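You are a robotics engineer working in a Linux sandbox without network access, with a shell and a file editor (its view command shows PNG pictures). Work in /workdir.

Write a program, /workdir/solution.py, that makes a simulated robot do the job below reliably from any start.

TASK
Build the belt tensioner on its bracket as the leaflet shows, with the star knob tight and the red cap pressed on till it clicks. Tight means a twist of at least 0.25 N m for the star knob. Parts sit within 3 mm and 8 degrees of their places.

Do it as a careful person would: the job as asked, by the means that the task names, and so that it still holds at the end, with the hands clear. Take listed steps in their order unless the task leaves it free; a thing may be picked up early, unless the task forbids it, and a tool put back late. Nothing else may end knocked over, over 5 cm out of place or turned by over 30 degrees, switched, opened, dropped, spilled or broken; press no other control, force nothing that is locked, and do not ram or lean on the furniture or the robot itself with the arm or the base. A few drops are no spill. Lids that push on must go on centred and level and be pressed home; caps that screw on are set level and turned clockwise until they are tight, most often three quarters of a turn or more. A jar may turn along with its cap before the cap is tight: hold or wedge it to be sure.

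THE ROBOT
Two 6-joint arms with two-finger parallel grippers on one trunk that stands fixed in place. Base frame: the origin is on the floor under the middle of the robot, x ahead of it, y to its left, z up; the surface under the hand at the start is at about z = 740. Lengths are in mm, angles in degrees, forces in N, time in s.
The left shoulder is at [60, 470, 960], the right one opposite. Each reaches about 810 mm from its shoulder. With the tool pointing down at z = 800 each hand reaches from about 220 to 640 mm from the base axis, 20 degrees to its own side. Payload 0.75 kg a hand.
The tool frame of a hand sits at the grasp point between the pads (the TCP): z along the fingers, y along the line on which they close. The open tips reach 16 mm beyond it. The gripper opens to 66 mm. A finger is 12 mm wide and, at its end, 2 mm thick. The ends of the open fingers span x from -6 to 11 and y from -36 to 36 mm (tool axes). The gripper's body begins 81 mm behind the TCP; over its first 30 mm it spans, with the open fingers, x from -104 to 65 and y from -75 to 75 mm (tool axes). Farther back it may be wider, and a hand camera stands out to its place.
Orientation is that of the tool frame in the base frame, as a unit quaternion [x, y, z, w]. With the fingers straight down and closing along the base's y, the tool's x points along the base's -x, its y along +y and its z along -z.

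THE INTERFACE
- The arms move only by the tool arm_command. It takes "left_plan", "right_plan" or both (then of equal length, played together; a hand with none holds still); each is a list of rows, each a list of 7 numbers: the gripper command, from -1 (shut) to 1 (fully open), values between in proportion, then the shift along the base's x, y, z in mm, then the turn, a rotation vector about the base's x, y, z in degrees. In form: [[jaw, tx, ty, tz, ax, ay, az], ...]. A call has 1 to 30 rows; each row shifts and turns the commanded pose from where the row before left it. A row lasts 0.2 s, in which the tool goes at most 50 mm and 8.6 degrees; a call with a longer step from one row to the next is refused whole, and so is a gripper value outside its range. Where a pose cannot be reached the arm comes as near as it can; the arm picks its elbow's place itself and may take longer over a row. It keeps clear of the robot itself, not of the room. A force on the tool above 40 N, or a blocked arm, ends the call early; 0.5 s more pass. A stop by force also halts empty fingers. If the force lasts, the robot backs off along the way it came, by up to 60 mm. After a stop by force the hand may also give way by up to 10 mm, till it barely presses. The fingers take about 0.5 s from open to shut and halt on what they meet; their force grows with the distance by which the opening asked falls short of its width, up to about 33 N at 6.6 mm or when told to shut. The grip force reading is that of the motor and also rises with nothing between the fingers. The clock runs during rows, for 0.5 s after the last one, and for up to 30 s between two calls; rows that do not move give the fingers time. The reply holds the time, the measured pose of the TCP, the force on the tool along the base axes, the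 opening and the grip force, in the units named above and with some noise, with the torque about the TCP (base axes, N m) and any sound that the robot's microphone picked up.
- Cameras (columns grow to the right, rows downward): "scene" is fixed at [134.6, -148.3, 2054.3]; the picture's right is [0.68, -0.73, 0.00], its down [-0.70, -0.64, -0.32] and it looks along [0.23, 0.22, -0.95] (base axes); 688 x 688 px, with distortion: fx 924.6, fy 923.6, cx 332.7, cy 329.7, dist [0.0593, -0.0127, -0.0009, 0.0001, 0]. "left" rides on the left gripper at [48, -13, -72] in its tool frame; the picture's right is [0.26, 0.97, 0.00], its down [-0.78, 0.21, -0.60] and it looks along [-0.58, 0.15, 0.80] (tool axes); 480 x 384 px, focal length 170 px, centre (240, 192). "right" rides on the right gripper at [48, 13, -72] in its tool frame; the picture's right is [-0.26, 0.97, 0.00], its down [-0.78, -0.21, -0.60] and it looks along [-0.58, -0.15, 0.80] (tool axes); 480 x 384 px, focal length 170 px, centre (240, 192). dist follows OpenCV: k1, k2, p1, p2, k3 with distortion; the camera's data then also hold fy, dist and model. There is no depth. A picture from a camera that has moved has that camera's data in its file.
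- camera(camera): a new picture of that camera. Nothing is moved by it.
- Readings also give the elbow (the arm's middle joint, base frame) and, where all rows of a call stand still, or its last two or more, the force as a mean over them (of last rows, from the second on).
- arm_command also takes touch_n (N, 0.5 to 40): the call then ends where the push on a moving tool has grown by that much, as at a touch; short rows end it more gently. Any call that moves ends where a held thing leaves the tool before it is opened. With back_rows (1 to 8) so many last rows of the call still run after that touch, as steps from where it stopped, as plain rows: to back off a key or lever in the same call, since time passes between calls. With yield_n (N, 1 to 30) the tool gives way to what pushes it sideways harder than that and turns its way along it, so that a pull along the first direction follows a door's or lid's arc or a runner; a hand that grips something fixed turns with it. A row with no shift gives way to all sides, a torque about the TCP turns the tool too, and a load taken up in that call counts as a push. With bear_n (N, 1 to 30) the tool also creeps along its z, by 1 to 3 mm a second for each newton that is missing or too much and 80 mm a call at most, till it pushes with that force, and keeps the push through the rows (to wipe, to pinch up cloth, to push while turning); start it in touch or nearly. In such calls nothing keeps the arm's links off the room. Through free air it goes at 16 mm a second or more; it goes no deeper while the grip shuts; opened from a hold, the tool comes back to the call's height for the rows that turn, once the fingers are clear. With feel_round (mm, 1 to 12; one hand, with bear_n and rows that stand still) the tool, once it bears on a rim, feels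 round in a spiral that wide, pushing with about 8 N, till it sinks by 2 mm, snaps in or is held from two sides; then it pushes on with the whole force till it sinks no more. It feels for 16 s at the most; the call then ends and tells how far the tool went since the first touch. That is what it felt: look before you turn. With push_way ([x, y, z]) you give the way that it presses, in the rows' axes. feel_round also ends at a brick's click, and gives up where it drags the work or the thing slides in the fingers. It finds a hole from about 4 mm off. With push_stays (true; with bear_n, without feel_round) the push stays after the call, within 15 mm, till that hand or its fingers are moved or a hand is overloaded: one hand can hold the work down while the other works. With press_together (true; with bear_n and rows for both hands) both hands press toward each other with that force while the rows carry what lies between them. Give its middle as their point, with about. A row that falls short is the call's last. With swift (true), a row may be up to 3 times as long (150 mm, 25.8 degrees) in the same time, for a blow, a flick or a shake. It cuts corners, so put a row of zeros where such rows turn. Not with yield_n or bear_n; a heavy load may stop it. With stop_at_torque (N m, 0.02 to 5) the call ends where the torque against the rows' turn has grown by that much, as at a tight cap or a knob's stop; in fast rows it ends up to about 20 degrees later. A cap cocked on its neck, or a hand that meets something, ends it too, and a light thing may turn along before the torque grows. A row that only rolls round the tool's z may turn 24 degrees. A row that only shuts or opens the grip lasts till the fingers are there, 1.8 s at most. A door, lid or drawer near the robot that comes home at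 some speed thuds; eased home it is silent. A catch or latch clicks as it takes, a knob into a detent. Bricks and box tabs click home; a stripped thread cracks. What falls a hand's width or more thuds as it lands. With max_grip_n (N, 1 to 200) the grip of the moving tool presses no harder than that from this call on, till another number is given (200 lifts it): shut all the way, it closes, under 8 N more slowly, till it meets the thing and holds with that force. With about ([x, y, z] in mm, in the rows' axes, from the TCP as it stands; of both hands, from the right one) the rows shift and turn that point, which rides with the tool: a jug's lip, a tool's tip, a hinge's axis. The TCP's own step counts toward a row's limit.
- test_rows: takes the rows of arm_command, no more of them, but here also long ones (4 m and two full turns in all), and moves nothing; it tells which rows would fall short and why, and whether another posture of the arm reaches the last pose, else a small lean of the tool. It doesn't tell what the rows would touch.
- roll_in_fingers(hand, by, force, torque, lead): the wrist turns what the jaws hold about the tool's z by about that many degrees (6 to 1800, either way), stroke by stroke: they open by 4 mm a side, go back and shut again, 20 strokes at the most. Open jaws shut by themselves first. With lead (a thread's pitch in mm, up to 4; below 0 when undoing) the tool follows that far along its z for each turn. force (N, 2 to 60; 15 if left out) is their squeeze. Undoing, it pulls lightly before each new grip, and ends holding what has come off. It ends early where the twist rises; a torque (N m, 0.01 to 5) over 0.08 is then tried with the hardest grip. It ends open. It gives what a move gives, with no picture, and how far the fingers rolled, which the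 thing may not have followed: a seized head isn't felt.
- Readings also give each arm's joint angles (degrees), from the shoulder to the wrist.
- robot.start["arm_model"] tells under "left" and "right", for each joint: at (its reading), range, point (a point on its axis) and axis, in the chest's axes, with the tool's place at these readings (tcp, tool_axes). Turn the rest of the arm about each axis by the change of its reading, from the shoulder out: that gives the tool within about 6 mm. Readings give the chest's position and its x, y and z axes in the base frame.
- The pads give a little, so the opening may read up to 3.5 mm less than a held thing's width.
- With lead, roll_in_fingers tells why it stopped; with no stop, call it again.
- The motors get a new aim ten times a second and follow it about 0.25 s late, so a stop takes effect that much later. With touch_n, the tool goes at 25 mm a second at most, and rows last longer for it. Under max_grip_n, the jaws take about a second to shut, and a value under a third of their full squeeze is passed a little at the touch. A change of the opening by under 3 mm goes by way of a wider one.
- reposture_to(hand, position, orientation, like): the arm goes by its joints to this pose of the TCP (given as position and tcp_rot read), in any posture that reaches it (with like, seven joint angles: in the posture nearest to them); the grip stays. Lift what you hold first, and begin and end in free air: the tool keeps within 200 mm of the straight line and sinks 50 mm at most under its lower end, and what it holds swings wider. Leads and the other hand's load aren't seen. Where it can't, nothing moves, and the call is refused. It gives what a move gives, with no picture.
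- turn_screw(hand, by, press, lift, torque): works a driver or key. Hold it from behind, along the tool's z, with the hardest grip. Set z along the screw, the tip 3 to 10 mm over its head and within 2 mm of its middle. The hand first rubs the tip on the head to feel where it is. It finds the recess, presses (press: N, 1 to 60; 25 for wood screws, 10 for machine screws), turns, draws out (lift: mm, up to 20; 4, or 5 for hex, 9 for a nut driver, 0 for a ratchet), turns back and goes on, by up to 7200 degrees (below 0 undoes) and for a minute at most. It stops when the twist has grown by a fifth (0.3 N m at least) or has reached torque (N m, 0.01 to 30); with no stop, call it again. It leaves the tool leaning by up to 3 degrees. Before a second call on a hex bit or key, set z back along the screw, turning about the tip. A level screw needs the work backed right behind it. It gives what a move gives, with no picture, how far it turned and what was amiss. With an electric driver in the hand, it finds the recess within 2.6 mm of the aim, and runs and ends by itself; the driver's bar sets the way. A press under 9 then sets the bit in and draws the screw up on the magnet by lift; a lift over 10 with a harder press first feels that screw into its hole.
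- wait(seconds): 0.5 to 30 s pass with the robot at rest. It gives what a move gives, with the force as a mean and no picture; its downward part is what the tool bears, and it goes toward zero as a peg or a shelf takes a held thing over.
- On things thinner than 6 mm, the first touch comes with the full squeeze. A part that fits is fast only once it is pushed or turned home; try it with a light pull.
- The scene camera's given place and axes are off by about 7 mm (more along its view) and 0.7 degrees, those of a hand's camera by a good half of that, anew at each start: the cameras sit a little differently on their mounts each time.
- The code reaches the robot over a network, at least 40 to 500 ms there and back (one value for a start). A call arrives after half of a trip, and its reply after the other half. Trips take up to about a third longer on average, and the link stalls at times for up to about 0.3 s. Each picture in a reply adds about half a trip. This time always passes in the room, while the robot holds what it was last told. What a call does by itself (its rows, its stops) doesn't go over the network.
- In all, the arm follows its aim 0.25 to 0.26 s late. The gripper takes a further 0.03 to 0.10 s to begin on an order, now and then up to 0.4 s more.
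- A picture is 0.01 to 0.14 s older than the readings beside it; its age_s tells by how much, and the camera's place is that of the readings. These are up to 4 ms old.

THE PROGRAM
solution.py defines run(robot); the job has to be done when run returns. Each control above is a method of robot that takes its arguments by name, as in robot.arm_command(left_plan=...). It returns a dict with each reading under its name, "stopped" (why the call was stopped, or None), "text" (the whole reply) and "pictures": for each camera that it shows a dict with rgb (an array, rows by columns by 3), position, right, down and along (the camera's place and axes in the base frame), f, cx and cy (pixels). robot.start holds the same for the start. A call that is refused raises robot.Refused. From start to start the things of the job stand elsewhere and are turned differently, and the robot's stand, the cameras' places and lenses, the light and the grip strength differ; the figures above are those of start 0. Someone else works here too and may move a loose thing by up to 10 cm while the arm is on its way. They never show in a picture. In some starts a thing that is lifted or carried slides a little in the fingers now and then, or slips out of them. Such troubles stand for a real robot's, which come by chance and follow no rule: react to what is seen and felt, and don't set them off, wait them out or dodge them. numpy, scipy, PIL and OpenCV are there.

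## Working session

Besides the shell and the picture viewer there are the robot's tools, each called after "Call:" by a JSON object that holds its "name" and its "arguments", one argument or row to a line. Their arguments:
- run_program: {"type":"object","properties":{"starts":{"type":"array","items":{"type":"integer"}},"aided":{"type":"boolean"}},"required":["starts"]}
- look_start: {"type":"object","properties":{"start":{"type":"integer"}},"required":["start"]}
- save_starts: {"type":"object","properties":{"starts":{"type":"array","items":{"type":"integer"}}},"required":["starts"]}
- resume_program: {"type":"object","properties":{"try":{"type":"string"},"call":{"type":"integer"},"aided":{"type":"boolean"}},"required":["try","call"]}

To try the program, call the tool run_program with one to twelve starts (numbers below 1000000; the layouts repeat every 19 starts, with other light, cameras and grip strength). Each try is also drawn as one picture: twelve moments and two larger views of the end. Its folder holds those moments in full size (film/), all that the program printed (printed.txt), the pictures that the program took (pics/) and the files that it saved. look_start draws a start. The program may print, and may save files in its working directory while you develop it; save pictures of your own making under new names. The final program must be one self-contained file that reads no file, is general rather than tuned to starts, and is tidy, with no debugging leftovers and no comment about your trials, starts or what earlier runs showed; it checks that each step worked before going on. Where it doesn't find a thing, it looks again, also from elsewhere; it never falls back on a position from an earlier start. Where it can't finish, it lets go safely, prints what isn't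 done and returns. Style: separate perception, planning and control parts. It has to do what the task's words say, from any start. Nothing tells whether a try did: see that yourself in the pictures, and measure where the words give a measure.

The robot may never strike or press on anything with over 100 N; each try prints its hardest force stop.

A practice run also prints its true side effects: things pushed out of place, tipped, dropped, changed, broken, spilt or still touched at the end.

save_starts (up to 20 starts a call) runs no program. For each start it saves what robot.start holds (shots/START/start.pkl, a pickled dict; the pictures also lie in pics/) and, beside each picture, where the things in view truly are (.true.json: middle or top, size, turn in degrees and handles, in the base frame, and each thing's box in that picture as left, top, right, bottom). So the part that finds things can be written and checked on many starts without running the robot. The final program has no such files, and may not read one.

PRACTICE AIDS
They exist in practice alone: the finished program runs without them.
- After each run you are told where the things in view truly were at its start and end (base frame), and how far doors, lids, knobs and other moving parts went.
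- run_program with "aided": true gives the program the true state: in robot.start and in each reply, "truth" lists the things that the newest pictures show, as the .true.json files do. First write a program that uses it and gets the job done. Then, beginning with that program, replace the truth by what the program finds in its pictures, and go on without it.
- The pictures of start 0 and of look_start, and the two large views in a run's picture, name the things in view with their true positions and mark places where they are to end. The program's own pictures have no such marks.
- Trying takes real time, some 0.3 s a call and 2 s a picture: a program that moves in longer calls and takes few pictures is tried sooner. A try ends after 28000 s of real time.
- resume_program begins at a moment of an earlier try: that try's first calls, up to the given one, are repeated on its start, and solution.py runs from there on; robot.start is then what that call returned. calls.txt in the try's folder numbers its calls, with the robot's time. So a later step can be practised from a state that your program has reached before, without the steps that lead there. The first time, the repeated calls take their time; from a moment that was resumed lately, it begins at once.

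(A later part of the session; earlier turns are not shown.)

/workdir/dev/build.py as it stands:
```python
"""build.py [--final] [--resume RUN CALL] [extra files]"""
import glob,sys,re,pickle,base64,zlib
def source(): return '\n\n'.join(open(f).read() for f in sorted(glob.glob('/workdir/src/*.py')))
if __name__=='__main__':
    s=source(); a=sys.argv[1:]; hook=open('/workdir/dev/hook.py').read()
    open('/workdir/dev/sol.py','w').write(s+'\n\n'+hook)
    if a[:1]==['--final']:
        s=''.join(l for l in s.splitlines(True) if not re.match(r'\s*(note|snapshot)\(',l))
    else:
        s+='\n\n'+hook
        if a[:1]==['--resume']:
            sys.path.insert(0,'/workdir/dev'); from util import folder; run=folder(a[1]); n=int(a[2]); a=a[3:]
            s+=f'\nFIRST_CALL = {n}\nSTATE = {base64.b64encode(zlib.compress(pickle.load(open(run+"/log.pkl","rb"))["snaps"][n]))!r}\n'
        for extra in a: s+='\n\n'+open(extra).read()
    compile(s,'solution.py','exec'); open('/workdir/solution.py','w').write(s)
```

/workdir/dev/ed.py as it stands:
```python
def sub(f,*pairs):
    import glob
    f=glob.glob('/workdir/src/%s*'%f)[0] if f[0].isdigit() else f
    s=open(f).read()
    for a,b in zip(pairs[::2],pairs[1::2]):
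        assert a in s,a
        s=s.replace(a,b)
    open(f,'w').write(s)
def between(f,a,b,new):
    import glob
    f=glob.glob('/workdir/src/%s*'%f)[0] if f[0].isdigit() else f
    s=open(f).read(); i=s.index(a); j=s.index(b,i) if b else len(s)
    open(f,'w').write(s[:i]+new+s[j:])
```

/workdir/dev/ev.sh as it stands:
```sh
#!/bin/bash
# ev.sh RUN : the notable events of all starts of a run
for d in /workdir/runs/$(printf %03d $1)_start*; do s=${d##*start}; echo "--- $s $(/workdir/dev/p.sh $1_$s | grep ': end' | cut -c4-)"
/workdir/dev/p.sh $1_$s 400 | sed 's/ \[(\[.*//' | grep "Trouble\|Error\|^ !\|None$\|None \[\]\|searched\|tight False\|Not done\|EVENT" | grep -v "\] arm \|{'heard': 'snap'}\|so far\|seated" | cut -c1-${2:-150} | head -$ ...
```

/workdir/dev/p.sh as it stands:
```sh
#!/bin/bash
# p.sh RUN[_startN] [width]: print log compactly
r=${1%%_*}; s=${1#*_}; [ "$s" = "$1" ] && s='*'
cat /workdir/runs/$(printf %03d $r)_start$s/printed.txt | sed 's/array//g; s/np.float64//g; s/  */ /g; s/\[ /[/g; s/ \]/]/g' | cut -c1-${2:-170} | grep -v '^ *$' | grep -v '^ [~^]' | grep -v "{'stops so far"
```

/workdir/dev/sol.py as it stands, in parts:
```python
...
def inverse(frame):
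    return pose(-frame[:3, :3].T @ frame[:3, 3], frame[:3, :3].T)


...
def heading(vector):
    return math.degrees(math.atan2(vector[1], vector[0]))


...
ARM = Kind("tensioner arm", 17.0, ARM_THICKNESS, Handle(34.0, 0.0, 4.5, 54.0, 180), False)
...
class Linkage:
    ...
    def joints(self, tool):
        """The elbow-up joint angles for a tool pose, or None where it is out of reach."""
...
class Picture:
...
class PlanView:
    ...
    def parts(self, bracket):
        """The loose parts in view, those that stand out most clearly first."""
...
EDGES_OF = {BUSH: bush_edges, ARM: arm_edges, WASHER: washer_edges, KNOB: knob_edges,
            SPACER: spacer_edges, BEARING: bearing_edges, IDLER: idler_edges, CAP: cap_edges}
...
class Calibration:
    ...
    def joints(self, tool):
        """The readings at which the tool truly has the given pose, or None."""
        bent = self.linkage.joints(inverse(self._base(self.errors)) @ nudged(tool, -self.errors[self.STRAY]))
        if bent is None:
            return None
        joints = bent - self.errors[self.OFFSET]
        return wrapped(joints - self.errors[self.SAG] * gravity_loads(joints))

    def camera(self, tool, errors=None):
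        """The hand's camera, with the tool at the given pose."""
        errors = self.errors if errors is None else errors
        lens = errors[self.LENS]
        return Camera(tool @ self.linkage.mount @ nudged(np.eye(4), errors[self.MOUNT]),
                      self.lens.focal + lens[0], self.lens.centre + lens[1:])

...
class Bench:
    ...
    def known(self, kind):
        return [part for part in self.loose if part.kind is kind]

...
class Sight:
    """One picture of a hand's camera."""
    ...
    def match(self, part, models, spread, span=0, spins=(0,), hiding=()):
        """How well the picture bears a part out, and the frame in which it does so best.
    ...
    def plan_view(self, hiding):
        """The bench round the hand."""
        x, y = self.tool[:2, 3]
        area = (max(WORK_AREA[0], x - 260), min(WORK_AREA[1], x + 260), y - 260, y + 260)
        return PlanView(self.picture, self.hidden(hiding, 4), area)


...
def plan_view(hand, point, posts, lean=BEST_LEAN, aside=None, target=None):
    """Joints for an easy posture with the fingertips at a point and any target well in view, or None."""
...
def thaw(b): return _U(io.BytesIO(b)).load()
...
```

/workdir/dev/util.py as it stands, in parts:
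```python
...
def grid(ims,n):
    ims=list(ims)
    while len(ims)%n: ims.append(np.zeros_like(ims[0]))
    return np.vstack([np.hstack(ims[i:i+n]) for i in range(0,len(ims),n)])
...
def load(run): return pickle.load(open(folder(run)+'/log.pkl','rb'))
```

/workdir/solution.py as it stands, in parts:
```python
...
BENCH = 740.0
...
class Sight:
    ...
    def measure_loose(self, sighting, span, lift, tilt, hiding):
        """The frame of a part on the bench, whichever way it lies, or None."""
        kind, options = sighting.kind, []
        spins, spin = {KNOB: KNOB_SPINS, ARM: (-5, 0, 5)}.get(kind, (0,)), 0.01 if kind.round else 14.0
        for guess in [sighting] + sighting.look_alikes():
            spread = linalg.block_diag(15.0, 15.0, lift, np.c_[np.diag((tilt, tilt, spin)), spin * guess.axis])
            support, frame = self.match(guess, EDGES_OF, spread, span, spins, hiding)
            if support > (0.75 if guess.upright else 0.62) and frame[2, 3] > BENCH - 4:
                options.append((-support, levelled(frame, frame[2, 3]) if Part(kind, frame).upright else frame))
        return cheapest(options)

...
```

Call:
{"name": "run_program", "arguments": {
  "starts": [3000,3001,3002,3003,3004,3005,3006,3007,3008,3009,3010,3011],
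  "aided": false
}}

```text
start 3000: the program ran to its end; ended at 476 s after 259 calls; force stops 0; side effects: none; picture: runs/051_start3000/film.png
truly, at the start (base frame, mm): flanged bush middle [391.0, 30.0, 750.0], turned -101.0 degrees; tensioner arm middle [605.0, 277.0, 771.0], turned -48.0 degrees; clamp washer middle [453.0, 312.0, 744.0], turned -128.0 degrees; axle spacer middle [501.0, -17.0, 745.0], turned 89.0 degrees; sealed bearing middle [518.0, -79.0, 745.0], turned -177.0 degrees; flanged idler middle [634.0, 137.0, 755.0], turned -147.0 degrees; sealed bearing middle [436.0, -82.0, 745.0], turned 112.0 degrees; star knob middle [724.0, 343.0, 752.0], turned 129.0 degrees; retaining cap middle [516.0, 250.0, 747.0], turned -47.0 degrees
truly, at the end (base frame, mm): tensioner arm middle [520.0, 101.0, 787.0], turned -90.0 degrees; clamp washer middle [520.0, 144.0, 774.0], turned -123.0 degrees; sealed bearing middle [520.0, 56.0, 805.0], turned -159.0 degrees; flanged idler middle [520.0, 56.0, 795.0], turned -164.0 degrees; star knob middle [520.0, 145.0, 789.0], turned 39.0 degrees; retaining cap middle [520.0, 55.0, 818.0], turned -52.0 degrees
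The tensioner is built: the knob took 0.38 N m and the cap clicked.

start 3001: the program ran to its end; ended at 535 s after 257 calls; force stops 0; side effects: none; picture: runs/051_start3001/film.png
truly, at the start (base frame, mm): flanged bush middle [619.0, 60.0, 750.0], turned 160.0 degrees; tensioner arm middle [375.0, 363.0, 771.0], turned 53.0 degrees; clamp washer middle [642.0, 179.0, 744.0], turned -2.0 degrees; axle spacer middle [632.0, 258.0, 745.0], turned 56.0 degrees; sealed bearing middle [437.0, -45.0, 745.0], turned 107.0 degrees; flanged idler middle [316.0, -49.0, 755.0], turned 104.0 degrees; sealed bearing middle [573.0, -240.0, 745.0], turned 40.0 degrees; star knob middle [618.0, 315.0, 752.0], turned 86.0 degrees; retaining cap middle [376.0, 193.0, 747.0], turned -41.0 degrees
truly, at the end (base frame, mm): tensioner arm middle [520.0, 101.0, 787.0], turned -90.0 degrees; clamp washer middle [520.0, 145.0, 774.0], turned 3.0 degrees; flanged idler middle [520.0, 56.0, 795.0], turned 134.0 degrees; sealed bearing middle [520.0, 56.0, 805.0], turned 46.0 degrees; star knob middle [520.0, 145.0, 789.0], turned -14.0 degrees; retaining cap middle [520.0, 56.0, 818.0], turned -71.0 degrees
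The tensioner is built: the knob took 0.44 N m and the cap clicked.

start 3002: the program ran to its end; ended at 612 s after 263 calls; force stops 0; side effects: none; picture: runs/051_start3002/film.png
truly, at the start (base frame, mm): flanged bush middle [408.0, 126.0, 750.0], turned 137.0 degrees; tensioner arm middle [625.0, 157.0, 771.0], turned -90.0 degrees; clamp washer middle [480.0, 419.0, 744.0], turned 0.0 degrees; sealed bearing middle [433.0, 35.0, 745.0], turned -160.0 degrees; flanged idler middle [611.0, 4.0, 755.0], turned -109.0 degrees; sealed bearing middle [503.0, -132.0, 745.0], turned 87.0 degrees; star knob middle [336.0, 283.0, 752.0], turned 171.0 degrees; retaining cap middle [383.0, -249.0, 747.0], turned 125.0 degrees
truly, at the end (base frame, mm): tensioner arm middle [520.0, 101.0, 787.0], turned -89.0 degrees; clamp washer middle [520.0, 145.0, 774.0], turned -6.0 degrees; sealed bearing middle [521.0, 55.0, 785.0], turned -155.0 degrees; flanged idler middle [521.0, 55.0, 795.0], turned -117.0 degrees; sealed bearing middle [521.0, 56.0, 805.0], turned 114.0 degrees; star knob middle [520.0, 145.0, 789.0], turned 75.0 degrees; retaining cap middle [521.0, 55.0, 818.0], turned -167.0 degrees
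The tensioner is built: the knob took 0.59 N m and the cap clicked.

start 3003: the program ran to its end; ended at 515 s after 275 calls; force stops 0; side effects: none; picture: runs/051_start3003/film.png
truly, at the start (base frame, mm): flanged bush middle [392.0, 263.0, 750.0], turned 119.0 degrees; tensioner arm middle [573.0, 404.0, 771.0], turned 45.0 degrees; clamp washer middle [676.0, 212.0, 744.0], turned -52.0 degrees; axle spacer middle [370.0, -147.0, 745.0], turned 133.0 degrees; sealed bearing middle [434.0, -57.0, 745.0], turned -134.0 degrees; flanged idler middle [600.0, -150.0, 755.0], turned -53.0 degrees; sealed bearing middle [398.0, 165.0, 745.0], turned 81.0 degrees; star knob middle [552.0, 307.0, 752.0], turned 164.0 degrees; retaining cap middle [610.0, 95.0, 747.0], turned -53.0 degrees
truly, at the end (base frame, mm): tensioner arm middle [520.0, 151.0, 787.0], turned -90.0 degrees; clamp washer middle [520.0, 195.0, 774.0], turned -83.0 degrees; sealed bearing middle [520.0, 105.0, 805.0], turned -109.0 degrees; flanged idler middle [520.0, 105.0, 795.0], turned 26.0 degrees; star knob middle [520.0, 195.0, 789.0], turned 84.0 degrees; retaining cap middle [521.0, 105.0, 818.0], turned -70.0 degrees
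The tensioner is built: the knob took 0.54 N m and the cap clicked.

start 3004: the program ran to its end; ended at 616 s after 277 calls; force stops 0; side effects: none; picture: runs/051_start3004/film.png
truly, at the start (base frame, mm): flanged bush middle [552.0, 210.0, 750.0], turned 112.0 degrees; tensioner arm middle [314.0, 172.0, 771.0], turned -37.0 degrees; clamp washer middle [371.0, 42.0, 744.0], turned -58.0 degrees; axle spacer middle [676.0, -377.0, 745.0], turned -65.0 degrees; sealed bearing middle [706.0, 253.0, 745.0], turned -31.0 degrees; flanged idler middle [588.0, -218.0, 755.0], turned 9.0 degrees; sealed bearing middle [588.0, -290.0, 745.0], turned 142.0 degrees; star knob middle [508.0, 511.0, 752.0], turned 52.0 degrees; retaining cap middle [481.0, 70.0, 747.0], turned 145.0 degrees
truly, at the end (base frame, mm): tensioner arm middle [571.0, 51.0, 787.0], turned -90.0 degrees; clamp washer middle [570.0, 95.0, 774.0], turned -33.0 degrees; sealed bearing middle [570.0, 6.0, 805.0], turned -45.0 degrees; flanged idler middle [571.0, 6.0, 795.0], turned 9.0 degrees; star knob middle [570.0, 95.0, 789.0], turned -97.0 degrees; retaining cap middle [570.0, 6.0, 818.0], turned 126.0 degrees
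The tensioner is built: the knob took 0.40 N m and the cap clicked.

start 3005: the program ran to its end; ended at 706 s after 319 calls; force stops 1, the hardest at 40 N; side effects: none; picture: runs/051_start3005/film.png
truly, at the start (base frame, mm): flanged bush middle [539.0, 253.0, 750.0], turned 109.0 degrees; tensioner arm middle [300.0, 23.0, 771.0], turned -75.0 degrees; clamp washer middle [648.0, 330.0, 744.0], turned 171.0 degrees; axle spacer middle [615.0, 17.0, 745.0], turned 33.0 degrees; sealed bearing middle [389.0, -413.0, 745.0], turned 61.0 degrees; flanged idler middle [498.0, -267.0, 755.0], turned 161.0 degrees; sealed bearing middle [268.0, -195.0, 745.0], turned -43.0 degrees; star knob middle [421.0, 20.0, 752.0], turned -79.0 degrees; retaining cap middle [357.0, -211.0, 747.0], turned 32.0 degrees
truly, at the end (base frame, mm): tensioner arm middle [521.0, -50.0, 787.0], turned -89.0 degrees; clamp washer middle [520.0, -6.0, 774.0], turned 123.0 degrees; axle spacer middle [522.0, -95.0, 775.0], turned -45.0 degrees; sealed bearing middle [521.0, -95.0, 805.0], turned 55.0 degrees; flanged idler middle [521.0, -95.0, 795.0], turned 164.0 degrees; star knob middle [520.0, -5.0, 789.0], turned -162.0 degrees; retaining cap middle [521.0, -95.0, 818.0], turned 56.0 degrees
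The tensioner is built: the knob took 0.37 N m and the cap clicked.

start 3006: the program ran to its end; ended at 546 s after 293 calls; force stops 0; side effects: none; picture: runs/051_start3006/film.png
truly, at the start (base frame, mm): flanged bush middle [303.0, 228.0, 750.0], turned -19.0 degrees; tensioner arm middle [472.0, 72.0, 771.0], turned -133.0 degrees; clamp washer middle [610.0, 310.0, 744.0], turned 77.0 degrees; axle spacer middle [385.0, -104.0, 745.0], turned 165.0 degrees; sealed bearing middle [584.0, -275.0, 745.0], turned -41.0 degrees; flanged idler middle [729.0, -351.0, 755.0], turned -129.0 degrees; sealed bearing middle [372.0, -194.0, 745.0], turned 35.0 degrees; star knob middle [459.0, 203.0, 752.0], turned -65.0 degrees; retaining cap middle [666.0, -171.0, 747.0], turned -81.0 degrees
truly, at the end (base frame, mm): tensioner arm middle [520.0, -50.0, 787.0], turned -89.0 degrees; clamp washer middle [520.0, -6.0, 774.0], turned 35.0 degrees; axle spacer middle [521.0, -95.0, 775.0], turned 171.0 degrees; flanged idler middle [521.0, -95.0, 795.0], turned -86.0 degrees; sealed bearing middle [521.0, -95.0, 805.0], turned 41.0 degrees; star knob middle [520.0, -5.0, 789.0], turned -146.0 degrees; retaining cap middle [521.0, -95.0, 818.0], turned -51.0 degrees
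The tensioner is built: the knob took 0.34 N m and the cap clicked.

start 3007: the program ran to its end; ended at 493 s after 266 calls; force stops 0; side effects: none; picture: runs/051_start3007/film.png
truly, at the start (base frame, mm): flanged bush middle [688.0, 314.0, 750.0], turned -124.0 degrees; tensioner arm middle [382.0, 380.0, 771.0], turned 73.0 degrees; clamp washer middle [471.0, 231.0, 744.0], turned -52.0 degrees; axle spacer middle [549.0, 187.0, 745.0], turned -106.0 degrees; sealed bearing middle [534.0, -163.0, 745.0], turned 146.0 degrees; flanged idler middle [611.0, -96.0, 755.0], turned 64.0 degrees; sealed bearing middle [447.0, -253.0, 745.0], turned 129.0 degrees; star knob middle [574.0, 253.0, 752.0], turned 70.0 degrees; retaining cap middle [429.0, 78.0, 747.0], turned -59.0 degrees
truly, at the end (base frame, mm): tensioner arm middle [521.0, 51.0, 787.0], turned -90.0 degrees; clamp washer middle [520.0, 95.0, 774.0], turned -45.0 degrees; axle spacer middle [521.0, 6.0, 775.0], turned -106.0 degrees; sealed bearing middle [521.0, 5.0, 805.0], turned 160.0 degrees; flanged idler middle [521.0, 5.0, 795.0], turned 83.0 degrees; star knob middle [520.0, 95.0, 789.0], turned -15.0 degrees; retaining cap middle [521.0, 5.0, 818.0], turned -73.0 degrees
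The tensioner is built: the knob took 0.46 N m and the cap clicked.

start 3008: the program ran to its end; ended at 592 s after 330 calls; force stops 0; side effects: none; picture: runs/051_start3008/film.png
truly, at the start (base frame, mm): flanged bush middle [431.0, 98.0, 750.0], turned -78.0 degrees; tensioner arm middle [459.0, 399.0, 771.0], turned -162.0 degrees; clamp washer middle [398.0, -95.0, 744.0], turned -137.0 degrees; axle spacer middle [543.0, -358.0, 745.0], turned 70.0 degrees; flanged idler middle [613.0, -311.0, 755.0], turned -44.0 degrees; sealed bearing middle [440.0, -360.0, 745.0], turned 167.0 degrees; star knob middle [572.0, 62.0, 752.0], turned 51.0 degrees; retaining cap middle [316.0, -182.0, 747.0], turned -50.0 degrees
truly, at the end (base frame, mm): tensioner arm middle [520.0, -49.0, 787.0], turned -90.0 degrees; clamp washer middle [520.0, -5.0, 774.0], turned -156.0 degrees; sealed bearing middle [520.0, -94.0, 805.0], turned 140.0 degrees; flanged idler middle [520.0, -94.0, 795.0], turned -10.0 degrees; star knob middle [520.0, -5.0, 789.0], turned -24.0 degrees; retaining cap middle [520.0, -94.0, 818.0], turned -89.0 degrees
Trouble: no tensioner arm is to be seen.
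The tensioner is built: the knob took 0.41 N m and the cap clicked.

start 3009: the program ran to its end; ended at 557 s after 324 calls; force stops 0; side effects: none; picture: runs/051_start3009/film.png
truly, at the start (base frame, mm): flanged bush middle [488.0, 267.0, 750.0], turned -28.0 degrees; tensioner arm middle [518.0, 45.0, 771.0], turned 163.0 degrees; clamp washer middle [646.0, -212.0, 744.0], turned 32.0 degrees; axle spacer middle [610.0, -107.0, 745.0], turned 91.0 degrees; sealed bearing middle [433.0, -288.0, 745.0], turned 179.0 degrees; flanged idler middle [473.0, -396.0, 755.0], turned 103.0 degrees; sealed bearing middle [415.0, -138.0, 745.0], turned -42.0 degrees; star knob middle [283.0, 39.0, 752.0], turned 35.0 degrees; retaining cap middle [586.0, -321.0, 747.0], turned 45.0 degrees
truly, at the end (base frame, mm): flanged bush middle [520.0, -105.0, 760.0], turned -100.0 degrees; tensioner arm middle [520.0, -149.0, 787.0], turned -90.0 degrees; clamp washer middle [520.0, -104.0, 774.0], turned 54.0 degrees; sealed bearing middle [521.0, -194.0, 805.0], turned 132.0 degrees; flanged idler middle [521.0, -194.0, 795.0], turned 120.0 degrees; sealed bearing middle [520.0, -194.0, 785.0], turned -47.0 degrees; star knob middle [520.0, -105.0, 789.0], turned -77.0 degrees; retaining cap middle [520.0, -194.0, 818.0], turned 70.0 degrees
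Trouble: the sealed bearing has slipped out of the fingers.
Trouble: the sealed bearing has slipped out of the fingers.
Trouble: the flanged idler has slipped out of the fingers.
The tensioner is built: the knob took 0.54 N m and the cap clicked.

start 3010: the program ran to its end; ended at 597 s after 273 calls; force stops 0; side effects: none; picture: runs/051_start3010/film.png
truly, at the start (base frame, mm): flanged bush middle [349.0, 165.0, 750.0], turned 68.0 degrees; tensioner arm middle [577.0, 307.0, 771.0], turned -154.0 degrees; clamp washer middle [583.0, 215.0, 744.0], turned 73.0 degrees; axle spacer middle [628.0, -65.0, 745.0], turned 30.0 degrees; sealed bearing middle [405.0, 186.0, 745.0], turned 4.0 degrees; flanged idler middle [527.0, -139.0, 755.0], turned 0.0 degrees; sealed bearing middle [442.0, -145.0, 745.0], turned 59.0 degrees; star knob middle [435.0, -53.0, 752.0], turned 85.0 degrees; retaining cap middle [513.0, 195.0, 747.0], turned 142.0 degrees
truly, at the end (base frame, mm): tensioner arm middle [520.0, 51.0, 787.0], turned -90.0 degrees; clamp washer middle [520.0, 94.0, 774.0], turned 54.0 degrees; flanged idler middle [520.0, 5.0, 795.0], turned 19.0 degrees; sealed bearing middle [520.0, 5.0, 805.0], turned 87.0 degrees; star knob middle [520.0, 95.0, 789.0], turned 70.0 degrees; retaining cap middle [520.0, 5.0, 818.0], turned 117.0 degrees
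The tensioner is built: the knob took 0.39 N m and the cap clicked.

start 3011: the program ran to its end; ended at 556 s after 296 calls; force stops 0; side effects: none; picture: runs/051_start3011/film.png
truly, at the start (base frame, mm): flanged bush middle [578.0, 124.0, 750.0], turned 70.0 degrees; tensioner arm middle [429.0, 374.0, 771.0], turned 167.0 degrees; clamp washer middle [413.0, 237.0, 744.0], turned -55.0 degrees; axle spacer middle [350.0, -123.0, 745.0], turned 71.0 degrees; sealed bearing middle [538.0, -192.0, 745.0], turned 30.0 degrees; flanged idler middle [639.0, -41.0, 755.0], turned 32.0 degrees; sealed bearing middle [585.0, -249.0, 745.0], turned 1.0 degrees; star knob middle [434.0, 120.0, 752.0], turned 70.0 degrees; retaining cap middle [434.0, -257.0, 747.0], turned -6.0 degrees
truly, at the end (base frame, mm): tensioner arm middle [521.0, -49.0, 787.0], turned -90.0 degrees; clamp washer middle [520.0, -5.0, 774.0], turned -48.0 degrees; sealed bearing middle [521.0, -95.0, 785.0], turned 36.0 degrees; flanged idler middle [521.0, -95.0, 795.0], turned 55.0 degrees; sealed bearing middle [521.0, -95.0, 805.0], turned 20.0 degrees; star knob middle [520.0, -5.0, 789.0], turned -32.0 degrees; retaining cap middle [521.0, -95.0, 818.0], turned 19.0 degrees
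The tensioner is built: the knob took 0.52 N m and the cap clicked.
```

```bash
cd /workdir && python3 dev/build.py
```

```text
(no output)
```

Call:
{"name": "run_program", "arguments": {
  "starts": [3008,3005],
  "aided": true
}}

```text
start 3008: the program ran to its end; ended at 569 s after 318 calls; force stops 0; side effects: none; picture: runs/052_start3008/film.png
truly, at the start (base frame, mm): flanged bush middle [431.0, 98.0, 750.0], turned -78.0 degrees; tensioner arm middle [459.0, 399.0, 771.0], turned -162.0 degrees; clamp washer middle [398.0, -95.0, 744.0], turned -137.0 degrees; axle spacer middle [543.0, -358.0, 745.0], turned 70.0 degrees; flanged idler middle [613.0, -311.0, 755.0], turned -44.0 degrees; sealed bearing middle [440.0, -360.0, 745.0], turned 167.0 degrees; star knob middle [572.0, 62.0, 752.0], turned 51.0 degrees; retaining cap middle [316.0, -182.0, 747.0], turned -50.0 degrees
truly, at the end (base frame, mm): tensioner arm middle [520.0, -49.0, 787.0], turned -90.0 degrees; clamp washer middle [520.0, -4.0, 774.0], turned -157.0 degrees; sealed bearing middle [520.0, -94.0, 805.0], turned 133.0 degrees; flanged idler middle [520.0, -94.0, 795.0], turned -8.0 degrees; star knob middle [520.0, -5.0, 789.0], turned -6.0 degrees; retaining cap middle [520.0, -95.0, 818.0], turned -89.0 degrees

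start 3005: the program ran to its end; ended at 705 s after 319 calls; force stops 0; side effects: none; picture: runs/052_start3005/film.png
truly, at the start (base frame, mm): flanged bush middle [539.0, 253.0, 750.0], turned 109.0 degrees; tensioner arm middle [300.0, 23.0, 771.0], turned -75.0 degrees; clamp washer middle [648.0, 330.0, 744.0], turned 171.0 degrees; axle spacer middle [615.0, 17.0, 745.0], turned 33.0 degrees; sealed bearing middle [389.0, -413.0, 745.0], turned 61.0 degrees; flanged idler middle [498.0, -267.0, 755.0], turned 161.0 degrees; sealed bearing middle [268.0, -195.0, 745.0], turned -43.0 degrees; star knob middle [421.0, 20.0, 752.0], turned -79.0 degrees; retaining cap middle [357.0, -211.0, 747.0], turned 32.0 degrees
truly, at the end (base frame, mm): tensioner arm middle [520.0, -49.0, 787.0], turned -90.0 degrees; clamp washer middle [520.0, -6.0, 774.0], turned 121.0 degrees; axle spacer middle [520.0, -95.0, 775.0], turned -46.0 degrees; sealed bearing middle [520.0, -95.0, 805.0], turned 52.0 degrees; flanged idler middle [520.0, -95.0, 795.0], turned 165.0 degrees; star knob middle [520.0, -5.0, 789.0], turned -146.0 degrees; retaining cap middle [520.0, -95.0, 818.0], turned 57.0 degrees
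```

```bash
cd /workdir && cp dev/final_v2.py solution.py; dev/ev.sh 52 130 8; dev/p.sh 52_3008 200 | grep "locate tens" | head; dev/p.sh 52_3005 110 | sed 's/ \[(\[.*//' | awk '/^== call/ && !/aligned/{step=$0} /stopped in row/{print step; print prev; getline; print; exit} {prev=$0 ~ /^==/ ? prev : $0}'
```

```text
--- 3005 call 319 real 766s: end
[294] EVENT tamped 0.36
--- 3008 call 318 real 664s: end
[297] EVENT tamped 0.44
[49] locate tensioner arm 174/178 [482.11 410.49 740.] [1.07 -2.48 -2.48 0. 0. 0.47] [([459.0, 399.0, 771.0], [740.0, 803.0], -162.0, 0)]
[51] locate tensioner arm 169/178 [483.18 408.01 737.52] [-0.01 -0.22 -0.11 0. 0. -0.] [([459.0, 399.0, 771.0], [740.0, 803.0], -162.0, 0)]
[65] locate tensioner arm 177/179 [316.46 52.54 740.] [0.83 -2. -2.3 0. 0. -0.19] [([339.0, 12.0, 771.0], [740.0, 803.0], -90.0, 0)]
[67] locate tensioner arm 170/179 [317.3 50.54 737.7] [0.01 -0.23 -0.46 0. 0. -0.02] [([339.0, 12.0, 771.0], [740.0, 803.0], -90.0, 0)]
```

```bash
cd /workdir && cat > dev/zs.py <<'E'
import re,glob,sys,numpy as np
for r in sys.argv[1:]:
    Z=[]
    for f in glob.glob('/workdir/runs/%03d_*/printed.txt'%int(r)):
        for l in open(f):
            m=re.match(r'\[(\d+)\] locate (\w+ \w+) \d+/\d+ \[([^\]]*)\] \[([^\]\(]+)\]',l)
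            if m: Z.append((round(float(m[3].split()[2])+float(m[4].split()[2])-740,1),f.split('start')[1][:4],m[1],m[2].split()[1]))
    Z.sort(); z=np.array([a[0] for a in Z]); print(r,len(z),'sd %.2f'%z.std(),Z[:4],Z[-2:])
E
python3 dev/zs.py 37 38 40 45 46 50 52; ls runs/051_start3008/pics | grep png | sed -n 14,50p | tr '\n' ' '
```

```text
37 243 sd 1.17 [(-2.1, '302/', '170', 'bearing'), (-2.1, '308/', '43', 'arm'), (-2.0, '308/', '59', 'arm'), (-2.0, '309/', '200', 'idler')] [(9.9, '300/', '39', 'bush'), (10.0, '300/', '41', 'bush')]
38 246 sd 0.64 [(-1.9, '321/', '174', 'bearing'), (-1.6, '317/', '46', 'arm'), (-1.5, '318/', '234', 'bearing'), (-1.4, '311/', '90', 'arm')] [(1.7, '321/', '100', 'knob'), (2.0, '321/', '79', 'washer')]
40 236 sd 0.69 [(-2.9, '329/', '69', 'arm'), (-2.6, '329/', '67', 'arm'), (-2.1, '328/', '176', 'bearing'), (-2.1, '328/', '178', 'bearing')] [(1.9, '329/', '240', 'idler'), (2.1, '329/', '242', 'idler')]
45 238 sd 0.71 [(-2.2, '2020', '70', 'arm'), (-2.1, '2012', '166', 'bearing'), (-2.0, '2020', '52', 'arm'), (-2.0, '2020', '68', 'arm')] [(2.0, '2012', '69', 'washer'), (2.1, '2012', '92', 'knob')]
46 250 sd 0.67 [(-2.3, '2031', '226', 'bearing'), (-2.0, '2031', '162', 'bearing'), (-1.5, '2029', '254', 'bearing'), (-1.4, '2026', '195', 'idler')] [(1.7, '2026', '98', 'knob'), (2.0, '2031', '87', 'knob')]
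50 237 sd 0.71 [(-2.7, '2039', '64', 'arm'), (-2.3, '2039', '62', 'arm'), (-2.0, '2037', '45', 'arm'), (-1.9, '2042', '46', 'arm')] [(1.7, '2035', '106', 'knob'), (1.7, '2045', '95', 'knob')]
52 40 sd 0.98 [(-2.8, '3008', '67', 'arm'), (-2.6, '3008', '51', 'arm'), (-2.5, '3008', '49', 'arm'), (-2.3, '3008', '65', 'arm')] [(1.3, '3008', '246', 'idler'), (1.8, '3008', '243', 'idler')]
028_left.png 030_left.png 036_left.png 039_left.png 041_left.png 050_left.png 053_left.png 055_left.png 057_scene.png 059_left.png 062_left.png 064_left.png 067_left.png 069_left.png 072_left.png 076_right.png 078_right.png 081_right.png 083_right.png 085_right.png 088_right.png 091_scene.png 094_left.png 097_left.png 106_left.png 116_right.png 118_right.png 124_right.png 127_right.png 130_right.png 138_right.png 140_right.png 142_right.png 148_right.png 150_right.png 153_right.png 161_right.png 
```

```bash
cd /workdir && cat > dev/x7.py <<'E'
import sys,json; sys.path.insert(0,'/workdir/dev')
from sol import *
import sol,util
D=util.load('52_3008'); print(sorted(D['snaps'])[:5])
J=thaw(D['snaps'][[n for n in sorted(D['snaps']) if n<49][-1]]); h=J.hands[0]; ims=[]
for n in (50,53,55,94):
    s=json.load(open('runs/051_start3008/pics/%03d_left.json'%n)); s['rgb']=cv2.imread('runs/051_start3008/pics/%03d_left.png'%n)[...,::-1]; ims.append(s['rgb'])
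    p=Picture(s); j=h.linkage.joints(p.camera.frame@inverse(h.linkage.mount)); S=Sight(p,h.calibration,j,66.0)
    part=J.bench.known(ARM)[0]; seen=[q for q in S.plan_view([]).parts(J.bench.bracket) if q.kind is ARM]
    for q,span in [(part,40)]+[(q,10) for q in seen]:
        sup,f=S.match(q,EDGES_OF,(15,15,.6,.2,.2,14),span,(-5,0,5)); print(n,span,q.position,round(sup,2),f[:3,3],round(heading(f[:3,0])))
cv2.imwrite('view/a.png',util.grid(ims,2)[...,::-1])
E
python3 dev/x7.py
```

```text
[0, 39, 47, 76, 86]
50 40 [482.11 410.49 740.  ] 1.0 [481.28 408.23 739.99] -163
53 40 [482.11 410.49 740.  ] 0.97 [481.66 408.04 735.94] -162
53 10 [481.55 407.65 740.  ] 0.97 [481.66 408.04 735.94] -162
55 40 [482.11 410.49 740.  ] 1.0 [483.51 408.02 739.11] -162
55 10 [483.69 407.89 740.  ] 1.0 [483.51 408.02 739.11] -162
94 40 [482.11 410.49 740.  ] 0.97 [483.39 407.87 738.22] -163
94 10 [483.45 407.75 740.  ] 0.97 [483.39 407.87 738.22] -163
```

View /workdir/view/a.png

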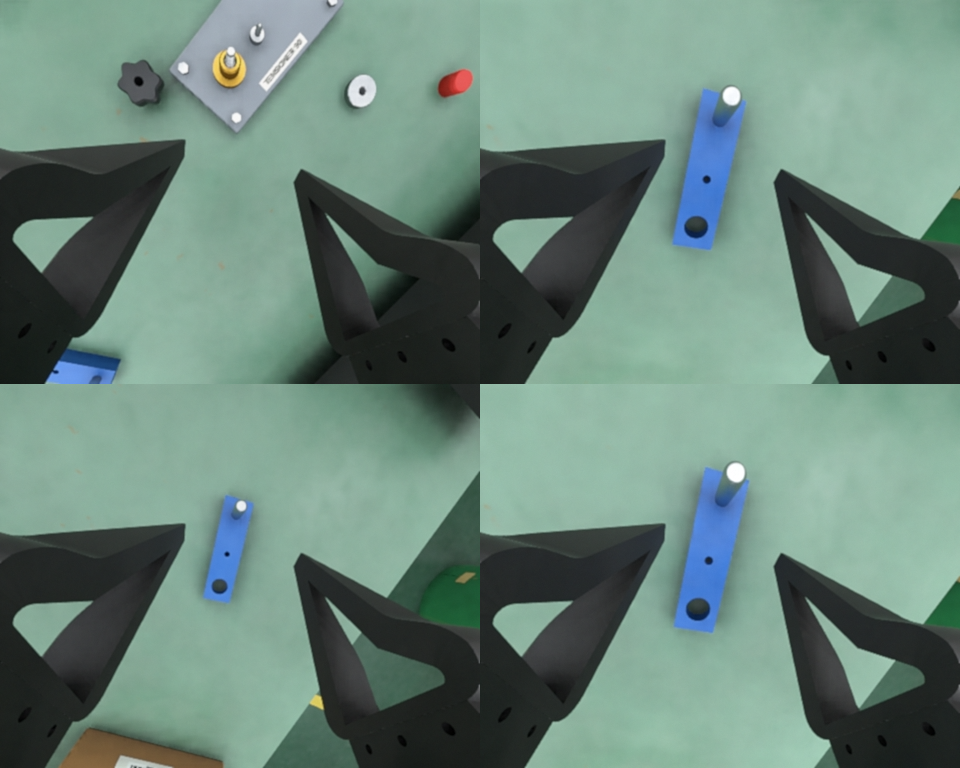

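```bash
cd /workdir && cat > /tmp/e.py <<'E'
import sys; sys.path.insert(0,'/workdir/dev')
from ed import *
sub('55','''            if support > (0.75 if guess.upright else 0.62) and frame[2, 3] > BENCH - 4:
''','''            lowest = BENCH - (10.0 if support > 0.9 else 4.0)  # a clear match outweighs a doubtful height
            if support > (0.75 if guess.upright else 0.62) and frame[2, 3] > lowest:
''')
E
python3 /tmp/e.py && python3 dev/build.py --final && awk 'length>120' solution.py; python3 dev/lint.py | tail -1; cp solution.py dev/final_v3.py; md5sum solution.py
sed -i "s/^    for q,span in/    print(n,'accepted' if S.measure_loose(part,40,.6,.2,[]) is not None else 'REJECTED')\n&/" dev/x7.py && python3 dev/x7.py | grep -i "ted"
```

```text
[]
b5070c340a91d279cc30a67bde9cbc0c  solution.py
50 accepted
53 accepted
55 accepted
94 accepted
```

Call:
{"name": "run_program", "arguments": {
  "starts": [3012,3013,3014,3015,3016,3017,3018,3019,3020,3021,3022,3027],
  "aided": false
}}

```text
start 3012: the program ran to its end; ended at 476 s after 252 calls; force stops 0; side effects: none; picture: runs/053_start3012/film.png
truly, at the start (base frame, mm): flanged bush middle [637.0, 107.0, 750.0], turned 45.0 degrees; tensioner arm middle [576.0, 263.0, 771.0], turned -52.0 degrees; clamp washer middle [376.0, 118.0, 744.0], turned 156.0 degrees; axle spacer middle [444.0, -13.0, 745.0], turned -83.0 degrees; sealed bearing middle [349.0, -54.0, 745.0], turned -8.0 degrees; flanged idler middle [597.0, -97.0, 755.0], turned 65.0 degrees; sealed bearing middle [446.0, -105.0, 745.0], turned -38.0 degrees; star knob middle [469.0, 398.0, 752.0], turned -66.0 degrees; retaining cap middle [433.0, 41.0, 747.0], turned 54.0 degrees
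truly, at the end (base frame, mm): tensioner arm middle [520.0, 51.0, 787.0], turned -90.0 degrees; clamp washer middle [520.0, 94.0, 774.0], turned -175.0 degrees; sealed bearing middle [520.0, 6.0, 785.0], turned 19.0 degrees; flanged idler middle [521.0, 6.0, 795.0], turned 73.0 degrees; sealed bearing middle [520.0, 6.0, 805.0], turned -19.0 degrees; star knob middle [520.0, 95.0, 789.0], turned 151.0 degrees; retaining cap middle [520.0, 6.0, 818.0], turned 48.0 degrees
The tensioner is built: the knob took 0.74 N m and the cap clicked.

start 3013: the program ran to its end; ended at 567 s after 316 calls; force stops 0; side effects: none; picture: runs/053_start3013/film.png
truly, at the start (base frame, mm): flanged bush middle [363.0, 83.0, 750.0], turned 5.0 degrees; tensioner arm middle [601.0, 131.0, 771.0], turned -29.0 degrees; clamp washer middle [466.0, 202.0, 744.0], turned 11.0 degrees; axle spacer middle [581.0, -197.0, 745.0], turned 30.0 degrees; sealed bearing middle [314.0, -64.0, 745.0], turned -92.0 degrees; flanged idler middle [468.0, -337.0, 755.0], turned 111.0 degrees; sealed bearing middle [555.0, -257.0, 745.0], turned 114.0 degrees; star knob middle [393.0, 283.0, 752.0], turned -91.0 degrees; retaining cap middle [613.0, 51.0, 747.0], turned 94.0 degrees
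truly, at the end (base frame, mm): flanged bush middle [520.0, -5.0, 760.0], turned 35.0 degrees; tensioner arm middle [520.0, -49.0, 787.0], turned -90.0 degrees; clamp washer middle [520.0, -6.0, 774.0], turned -24.0 degrees; flanged idler middle [520.0, -94.0, 795.0], turned 157.0 degrees; sealed bearing middle [520.0, -94.0, 805.0], turned 136.0 degrees; star knob middle [520.0, -5.0, 789.0], turned 148.0 degrees; retaining cap middle [520.0, -94.0, 818.0], turned 16.0 degrees
The tensioner is built: the knob took 0.35 N m and the cap clicked.

start 3014: the program ran to its end; ended at 520 s after 262 calls; force stops 0; side effects: none; picture: runs/053_start3014/film.png
truly, at the start (base frame, mm): flanged bush middle [274.0, 299.0, 750.0], turned -106.0 degrees; tensioner arm middle [448.0, 256.0, 771.0], turned 144.0 degrees; clamp washer middle [606.0, 274.0, 744.0], turned 156.0 degrees; axle spacer middle [600.0, -176.0, 745.0], turned 153.0 degrees; sealed bearing middle [621.0, 215.0, 745.0], turned 4.0 degrees; flanged idler middle [475.0, -52.0, 755.0], turned 83.0 degrees; sealed bearing middle [601.0, -61.0, 745.0], turned -36.0 degrees; star knob middle [642.0, 367.0, 752.0], turned -164.0 degrees; retaining cap middle [339.0, -182.0, 747.0], turned 89.0 degrees
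truly, at the end (base frame, mm): tensioner arm middle [521.0, 101.0, 787.0], turned -90.0 degrees; clamp washer middle [520.0, 144.0, 774.0], turned 124.0 degrees; sealed bearing middle [521.0, 55.0, 805.0], turned -27.0 degrees; flanged idler middle [521.0, 55.0, 795.0], turned 105.0 degrees; star knob middle [520.0, 145.0, 789.0], turned 79.0 degrees; retaining cap middle [521.0, 55.0, 818.0], turned 39.0 degrees
The tensioner is built: the knob took 0.64 N m and the cap clicked.

start 3015: the program ran to its end; ended at 633 s after 296 calls; force stops 0; side effects: none; picture: runs/053_start3015/film.png
truly, at the start (base frame, mm): flanged bush middle [405.0, 70.0, 750.0], turned 23.0 degrees; tensioner arm middle [522.0, 191.0, 771.0], turned -65.0 degrees; clamp washer middle [609.0, 371.0, 744.0], turned 23.0 degrees; axle spacer middle [597.0, -291.0, 745.0], turned 61.0 degrees; sealed bearing middle [489.0, -190.0, 745.0], turned 70.0 degrees; flanged idler middle [351.0, -47.0, 755.0], turned 138.0 degrees; sealed bearing middle [576.0, -178.0, 745.0], turned 93.0 degrees; star knob middle [655.0, 181.0, 752.0], turned 10.0 degrees; retaining cap middle [331.0, -147.0, 747.0], turned 84.0 degrees
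truly, at the end (base frame, mm): tensioner arm middle [520.0, -50.0, 787.0], turned -88.0 degrees; clamp washer middle [520.0, -6.0, 774.0], turned -24.0 degrees; sealed bearing middle [522.0, -95.0, 785.0], turned 67.0 degrees; flanged idler middle [522.0, -95.0, 795.0], turned 116.0 degrees; sealed bearing middle [522.0, -95.0, 805.0], turned 98.0 degrees; star knob middle [520.0, -5.0, 789.0], turned -82.0 degrees; retaining cap middle [522.0, -95.0, 818.0], turned 48.0 degrees
The tensioner is built: the knob took 0.66 N m and the cap clicked.

start 3016: the program ran to its end; ended at 526 s after 282 calls; force stops 0; side effects: none; picture: runs/053_start3016/film.png
truly, at the start (base frame, mm): flanged bush middle [419.0, 127.0, 750.0], turned 130.0 degrees; tensioner arm middle [625.0, 215.0, 771.0], turned 133.0 degrees; clamp washer middle [437.0, 196.0, 744.0], turned -168.0 degrees; axle spacer middle [398.0, -39.0, 745.0], turned -168.0 degrees; sealed bearing middle [643.0, -294.0, 745.0], turned -20.0 degrees; flanged idler middle [609.0, -69.0, 755.0], turned 15.0 degrees; sealed bearing middle [396.0, -236.0, 745.0], turned -85.0 degrees; star knob middle [528.0, 226.0, 752.0], turned -63.0 degrees; retaining cap middle [289.0, -59.0, 747.0], turned -129.0 degrees
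truly, at the end (base frame, mm): tensioner arm middle [520.0, 101.0, 787.0], turned -90.0 degrees; clamp washer middle [519.0, 145.0, 774.0], turned -173.0 degrees; sealed bearing middle [520.0, 55.0, 805.0], turned 10.0 degrees; flanged idler middle [520.0, 55.0, 795.0], turned 28.0 degrees; star knob middle [520.0, 145.0, 789.0], turned -141.0 degrees; retaining cap middle [520.0, 55.0, 818.0], turned -96.0 degrees
The tensioner is built: the knob took 0.39 N m and the cap clicked.

start 3017: the program ran to its end; ended at 498 s after 267 calls; force stops 0; side effects: none; picture: runs/053_start3017/film.png
truly, at the start (base frame, mm): flanged bush middle [690.0, 228.0, 750.0], turned -147.0 degrees; tensioner arm middle [515.0, 336.0, 771.0], turned -133.0 degrees; clamp washer middle [621.0, 89.0, 744.0], turned 130.0 degrees; axle spacer middle [441.0, -52.0, 745.0], turned -100.0 degrees; sealed bearing middle [518.0, -27.0, 745.0], turned 173.0 degrees; flanged idler middle [553.0, -192.0, 755.0], turned 96.0 degrees; sealed bearing middle [375.0, -148.0, 745.0], turned 86.0 degrees; star knob middle [301.0, 289.0, 752.0], turned -42.0 degrees; retaining cap middle [394.0, 90.0, 747.0], turned -113.0 degrees
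truly, at the end (base frame, mm): tensioner arm middle [520.0, 151.0, 787.0], turned -90.0 degrees; clamp washer middle [520.0, 195.0, 774.0], turned 156.0 degrees; sealed bearing middle [520.0, 105.0, 805.0], turned -169.0 degrees; flanged idler middle [520.0, 105.0, 795.0], turned -176.0 degrees; star knob middle [520.0, 195.0, 789.0], turned -76.0 degrees; retaining cap middle [521.0, 105.0, 818.0], turned -108.0 degrees
The tensioner is built: the knob took 0.58 N m and the cap clicked.

start 3018: the program ran to its end; ended at 651 s after 318 calls; force stops 0; side effects: none; picture: runs/053_start3018/film.png
truly, at the start (base frame, mm): flanged bush middle [429.0, 233.0, 750.0], turned -120.0 degrees; tensioner arm middle [531.0, 424.0, 771.0], turned 115.0 degrees; clamp washer middle [627.0, 206.0, 744.0], turned 93.0 degrees; axle spacer middle [617.0, -33.0, 745.0], turned 138.0 degrees; sealed bearing middle [500.0, -130.0, 745.0], turned 176.0 degrees; flanged idler middle [511.0, -11.0, 755.0], turned 102.0 degrees; sealed bearing middle [308.0, 33.0, 745.0], turned 103.0 degrees; star knob middle [323.0, 347.0, 752.0], turned -39.0 degrees; retaining cap middle [431.0, -244.0, 747.0], turned 155.0 degrees
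truly, at the end (base frame, mm): tensioner arm middle [521.0, 150.0, 787.0], turned -90.0 degrees; clamp washer middle [520.0, 195.0, 774.0], turned 99.0 degrees; sealed bearing middle [520.0, 104.0, 805.0], turned -116.0 degrees; flanged idler middle [520.0, 105.0, 795.0], turned 117.0 degrees; star knob middle [520.0, 195.0, 789.0], turned -79.0 degrees; retaining cap middle [520.0, 105.0, 818.0], turned -168.0 degrees
The tensioner is built: the knob took 0.60 N m and the cap clicked.

start 3019: the program ran to its end; ended at 466 s after 274 calls; force stops 0; side effects: none; picture: runs/053_start3019/film.png
truly, at the start (base frame, mm): flanged bush middle [391.0, 30.0, 750.0], turned -101.0 degrees; tensioner arm middle [605.0, 277.0, 771.0], turned -48.0 degrees; clamp washer middle [453.0, 312.0, 744.0], turned -128.0 degrees; axle spacer middle [501.0, -17.0, 745.0], turned 89.0 degrees; sealed bearing middle [518.0, -79.0, 745.0], turned -177.0 degrees; flanged idler middle [634.0, 137.0, 755.0], turned -147.0 degrees; sealed bearing middle [436.0, -82.0, 745.0], turned 112.0 degrees; star knob middle [724.0, 343.0, 752.0], turned 129.0 degrees; retaining cap middle [516.0, 250.0, 747.0], turned -47.0 degrees
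truly, at the end (base frame, mm): tensioner arm middle [520.0, 101.0, 787.0], turned -89.0 degrees; clamp washer middle [520.0, 145.0, 774.0], turned -162.0 degrees; sealed bearing middle [521.0, 56.0, 805.0], turned 176.0 degrees; flanged idler middle [521.0, 56.0, 795.0], turned -149.0 degrees; star knob middle [520.0, 145.0, 789.0], turned 13.0 degrees; retaining cap middle [521.0, 56.0, 818.0], turned -73.0 degrees
The tensioner is built: the knob took 0.63 N m and the cap clicked.

start 3020: the program ran to its end; ended at 528 s after 270 calls; force stops 0; side effects: none; picture: runs/053_start3020/film.png
truly, at the start (base frame, mm): flanged bush middle [619.0, 60.0, 750.0], turned 160.0 degrees; tensioner arm middle [375.0, 363.0, 771.0], turned 53.0 degrees; clamp washer middle [642.0, 179.0, 744.0], turned -2.0 degrees; axle spacer middle [632.0, 258.0, 745.0], turned 56.0 degrees; sealed bearing middle [437.0, -45.0, 745.0], turned 107.0 degrees; flanged idler middle [316.0, -49.0, 755.0], turned 104.0 degrees; sealed bearing middle [573.0, -240.0, 745.0], turned 40.0 degrees; star knob middle [618.0, 315.0, 752.0], turned 86.0 degrees; retaining cap middle [376.0, 193.0, 747.0], turned -41.0 degrees
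truly, at the end (base frame, mm): tensioner arm middle [520.0, 101.0, 787.0], turned -91.0 degrees; clamp washer middle [519.0, 145.0, 774.0], turned -25.0 degrees; flanged idler middle [520.0, 55.0, 795.0], turned 141.0 degrees; sealed bearing middle [520.0, 55.0, 805.0], turned 55.0 degrees; star knob middle [520.0, 145.0, 789.0], turned -4.0 degrees; retaining cap middle [519.0, 55.0, 818.0], turned -23.0 degrees
Trouble: the clamp washer has slipped out of the fingers.
The tensioner is built: the knob took 0.49 N m and the cap clicked.

start 3021: the program ran to its end; ended at 579 s after 271 calls; force stops 0; side effects: none; picture: runs/053_start3021/film.png
truly, at the start (base frame, mm): flanged bush middle [408.0, 126.0, 750.0], turned 137.0 degrees; tensioner arm middle [625.0, 157.0, 771.0], turned -90.0 degrees; clamp washer middle [480.0, 419.0, 744.0], turned 0.0 degrees; axle spacer middle [456.0, -21.0, 745.0], turned -93.0 degrees; sealed bearing middle [433.0, 35.0, 745.0], turned -160.0 degrees; flanged idler middle [611.0, 4.0, 755.0], turned -109.0 degrees; sealed bearing middle [503.0, -132.0, 745.0], turned 87.0 degrees; star knob middle [336.0, 283.0, 752.0], turned 171.0 degrees; retaining cap middle [383.0, -249.0, 747.0], turned 125.0 degrees
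truly, at the end (base frame, mm): tensioner arm middle [520.0, 101.0, 787.0], turned -89.0 degrees; clamp washer middle [520.0, 145.0, 774.0], turned -9.0 degrees; sealed bearing middle [521.0, 55.0, 785.0], turned -154.0 degrees; flanged idler middle [521.0, 55.0, 795.0], turned -101.0 degrees; sealed bearing middle [521.0, 55.0, 805.0], turned 117.0 degrees; star knob middle [520.0, 145.0, 789.0], turned 70.0 degrees; retaining cap middle [521.0, 56.0, 818.0], turned -162.0 degrees
The tensioner is built: the knob took 0.32 N m and the cap clicked.

start 3022: the program ran to its end; ended at 506 s after 266 calls; force stops 0; side effects: none; picture: runs/053_start3022/film.png
truly, at the start (base frame, mm): flanged bush middle [392.0, 263.0, 750.0], turned 119.0 degrees; tensioner arm middle [573.0, 404.0, 771.0], turned 45.0 degrees; clamp washer middle [676.0, 212.0, 744.0], turned -52.0 degrees; axle spacer middle [370.0, -147.0, 745.0], turned 133.0 degrees; sealed bearing middle [434.0, -57.0, 745.0], turned -134.0 degrees; flanged idler middle [600.0, -150.0, 755.0], turned -53.0 degrees; sealed bearing middle [398.0, 165.0, 745.0], turned 81.0 degrees; star knob middle [552.0, 307.0, 752.0], turned 164.0 degrees; retaining cap middle [610.0, 95.0, 747.0], turned -53.0 degrees
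truly, at the end (base frame, mm): tensioner arm middle [521.0, 151.0, 787.0], turned -90.0 degrees; clamp washer middle [520.0, 195.0, 774.0], turned -74.0 degrees; sealed bearing middle [521.0, 106.0, 805.0], turned -100.0 degrees; flanged idler middle [521.0, 105.0, 795.0], turned 25.0 degrees; star knob middle [520.0, 195.0, 789.0], turned 101.0 degrees; retaining cap middle [520.0, 105.0, 818.0], turned -43.0 degrees
The tensioner is built: the knob took 0.38 N m and the cap clicked.

start 3027: the program ran to its end; ended at 592 s after 254 calls; force stops 0; side effects: none; picture: runs/053_start3027/film.png
truly, at the start (base frame, mm): flanged bush middle [431.0, 98.0, 750.0], turned -78.0 degrees; tensioner arm middle [459.0, 399.0, 771.0], turned -162.0 degrees; clamp washer middle [398.0, -95.0, 744.0], turned -137.0 degrees; axle spacer middle [543.0, -359.0, 745.0], turned 70.0 degrees; sealed bearing middle [574.0, -183.0, 745.0], turned 125.0 degrees; flanged idler middle [613.0, -311.0, 755.0], turned -44.0 degrees; sealed bearing middle [440.0, -360.0, 745.0], turned 167.0 degrees; star knob middle [572.0, 62.0, 752.0], turned 51.0 degrees; retaining cap middle [316.0, -182.0, 747.0], turned -50.0 degrees
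truly, at the end (base frame, mm): tensioner arm middle [521.0, -50.0, 787.0], turned -90.0 degrees; clamp washer middle [520.0, -5.0, 774.0], turned -119.0 degrees; sealed bearing middle [521.0, -95.0, 805.0], turned 135.0 degrees; flanged idler middle [521.0, -95.0, 795.0], turned -4.0 degrees; star knob middle [520.0, -5.0, 789.0], turned 2.0 degrees; retaining cap middle [520.0, -95.0, 818.0], turned -86.0 degrees
The tensioner is built: the knob took 0.38 N m and the cap clicked.
```

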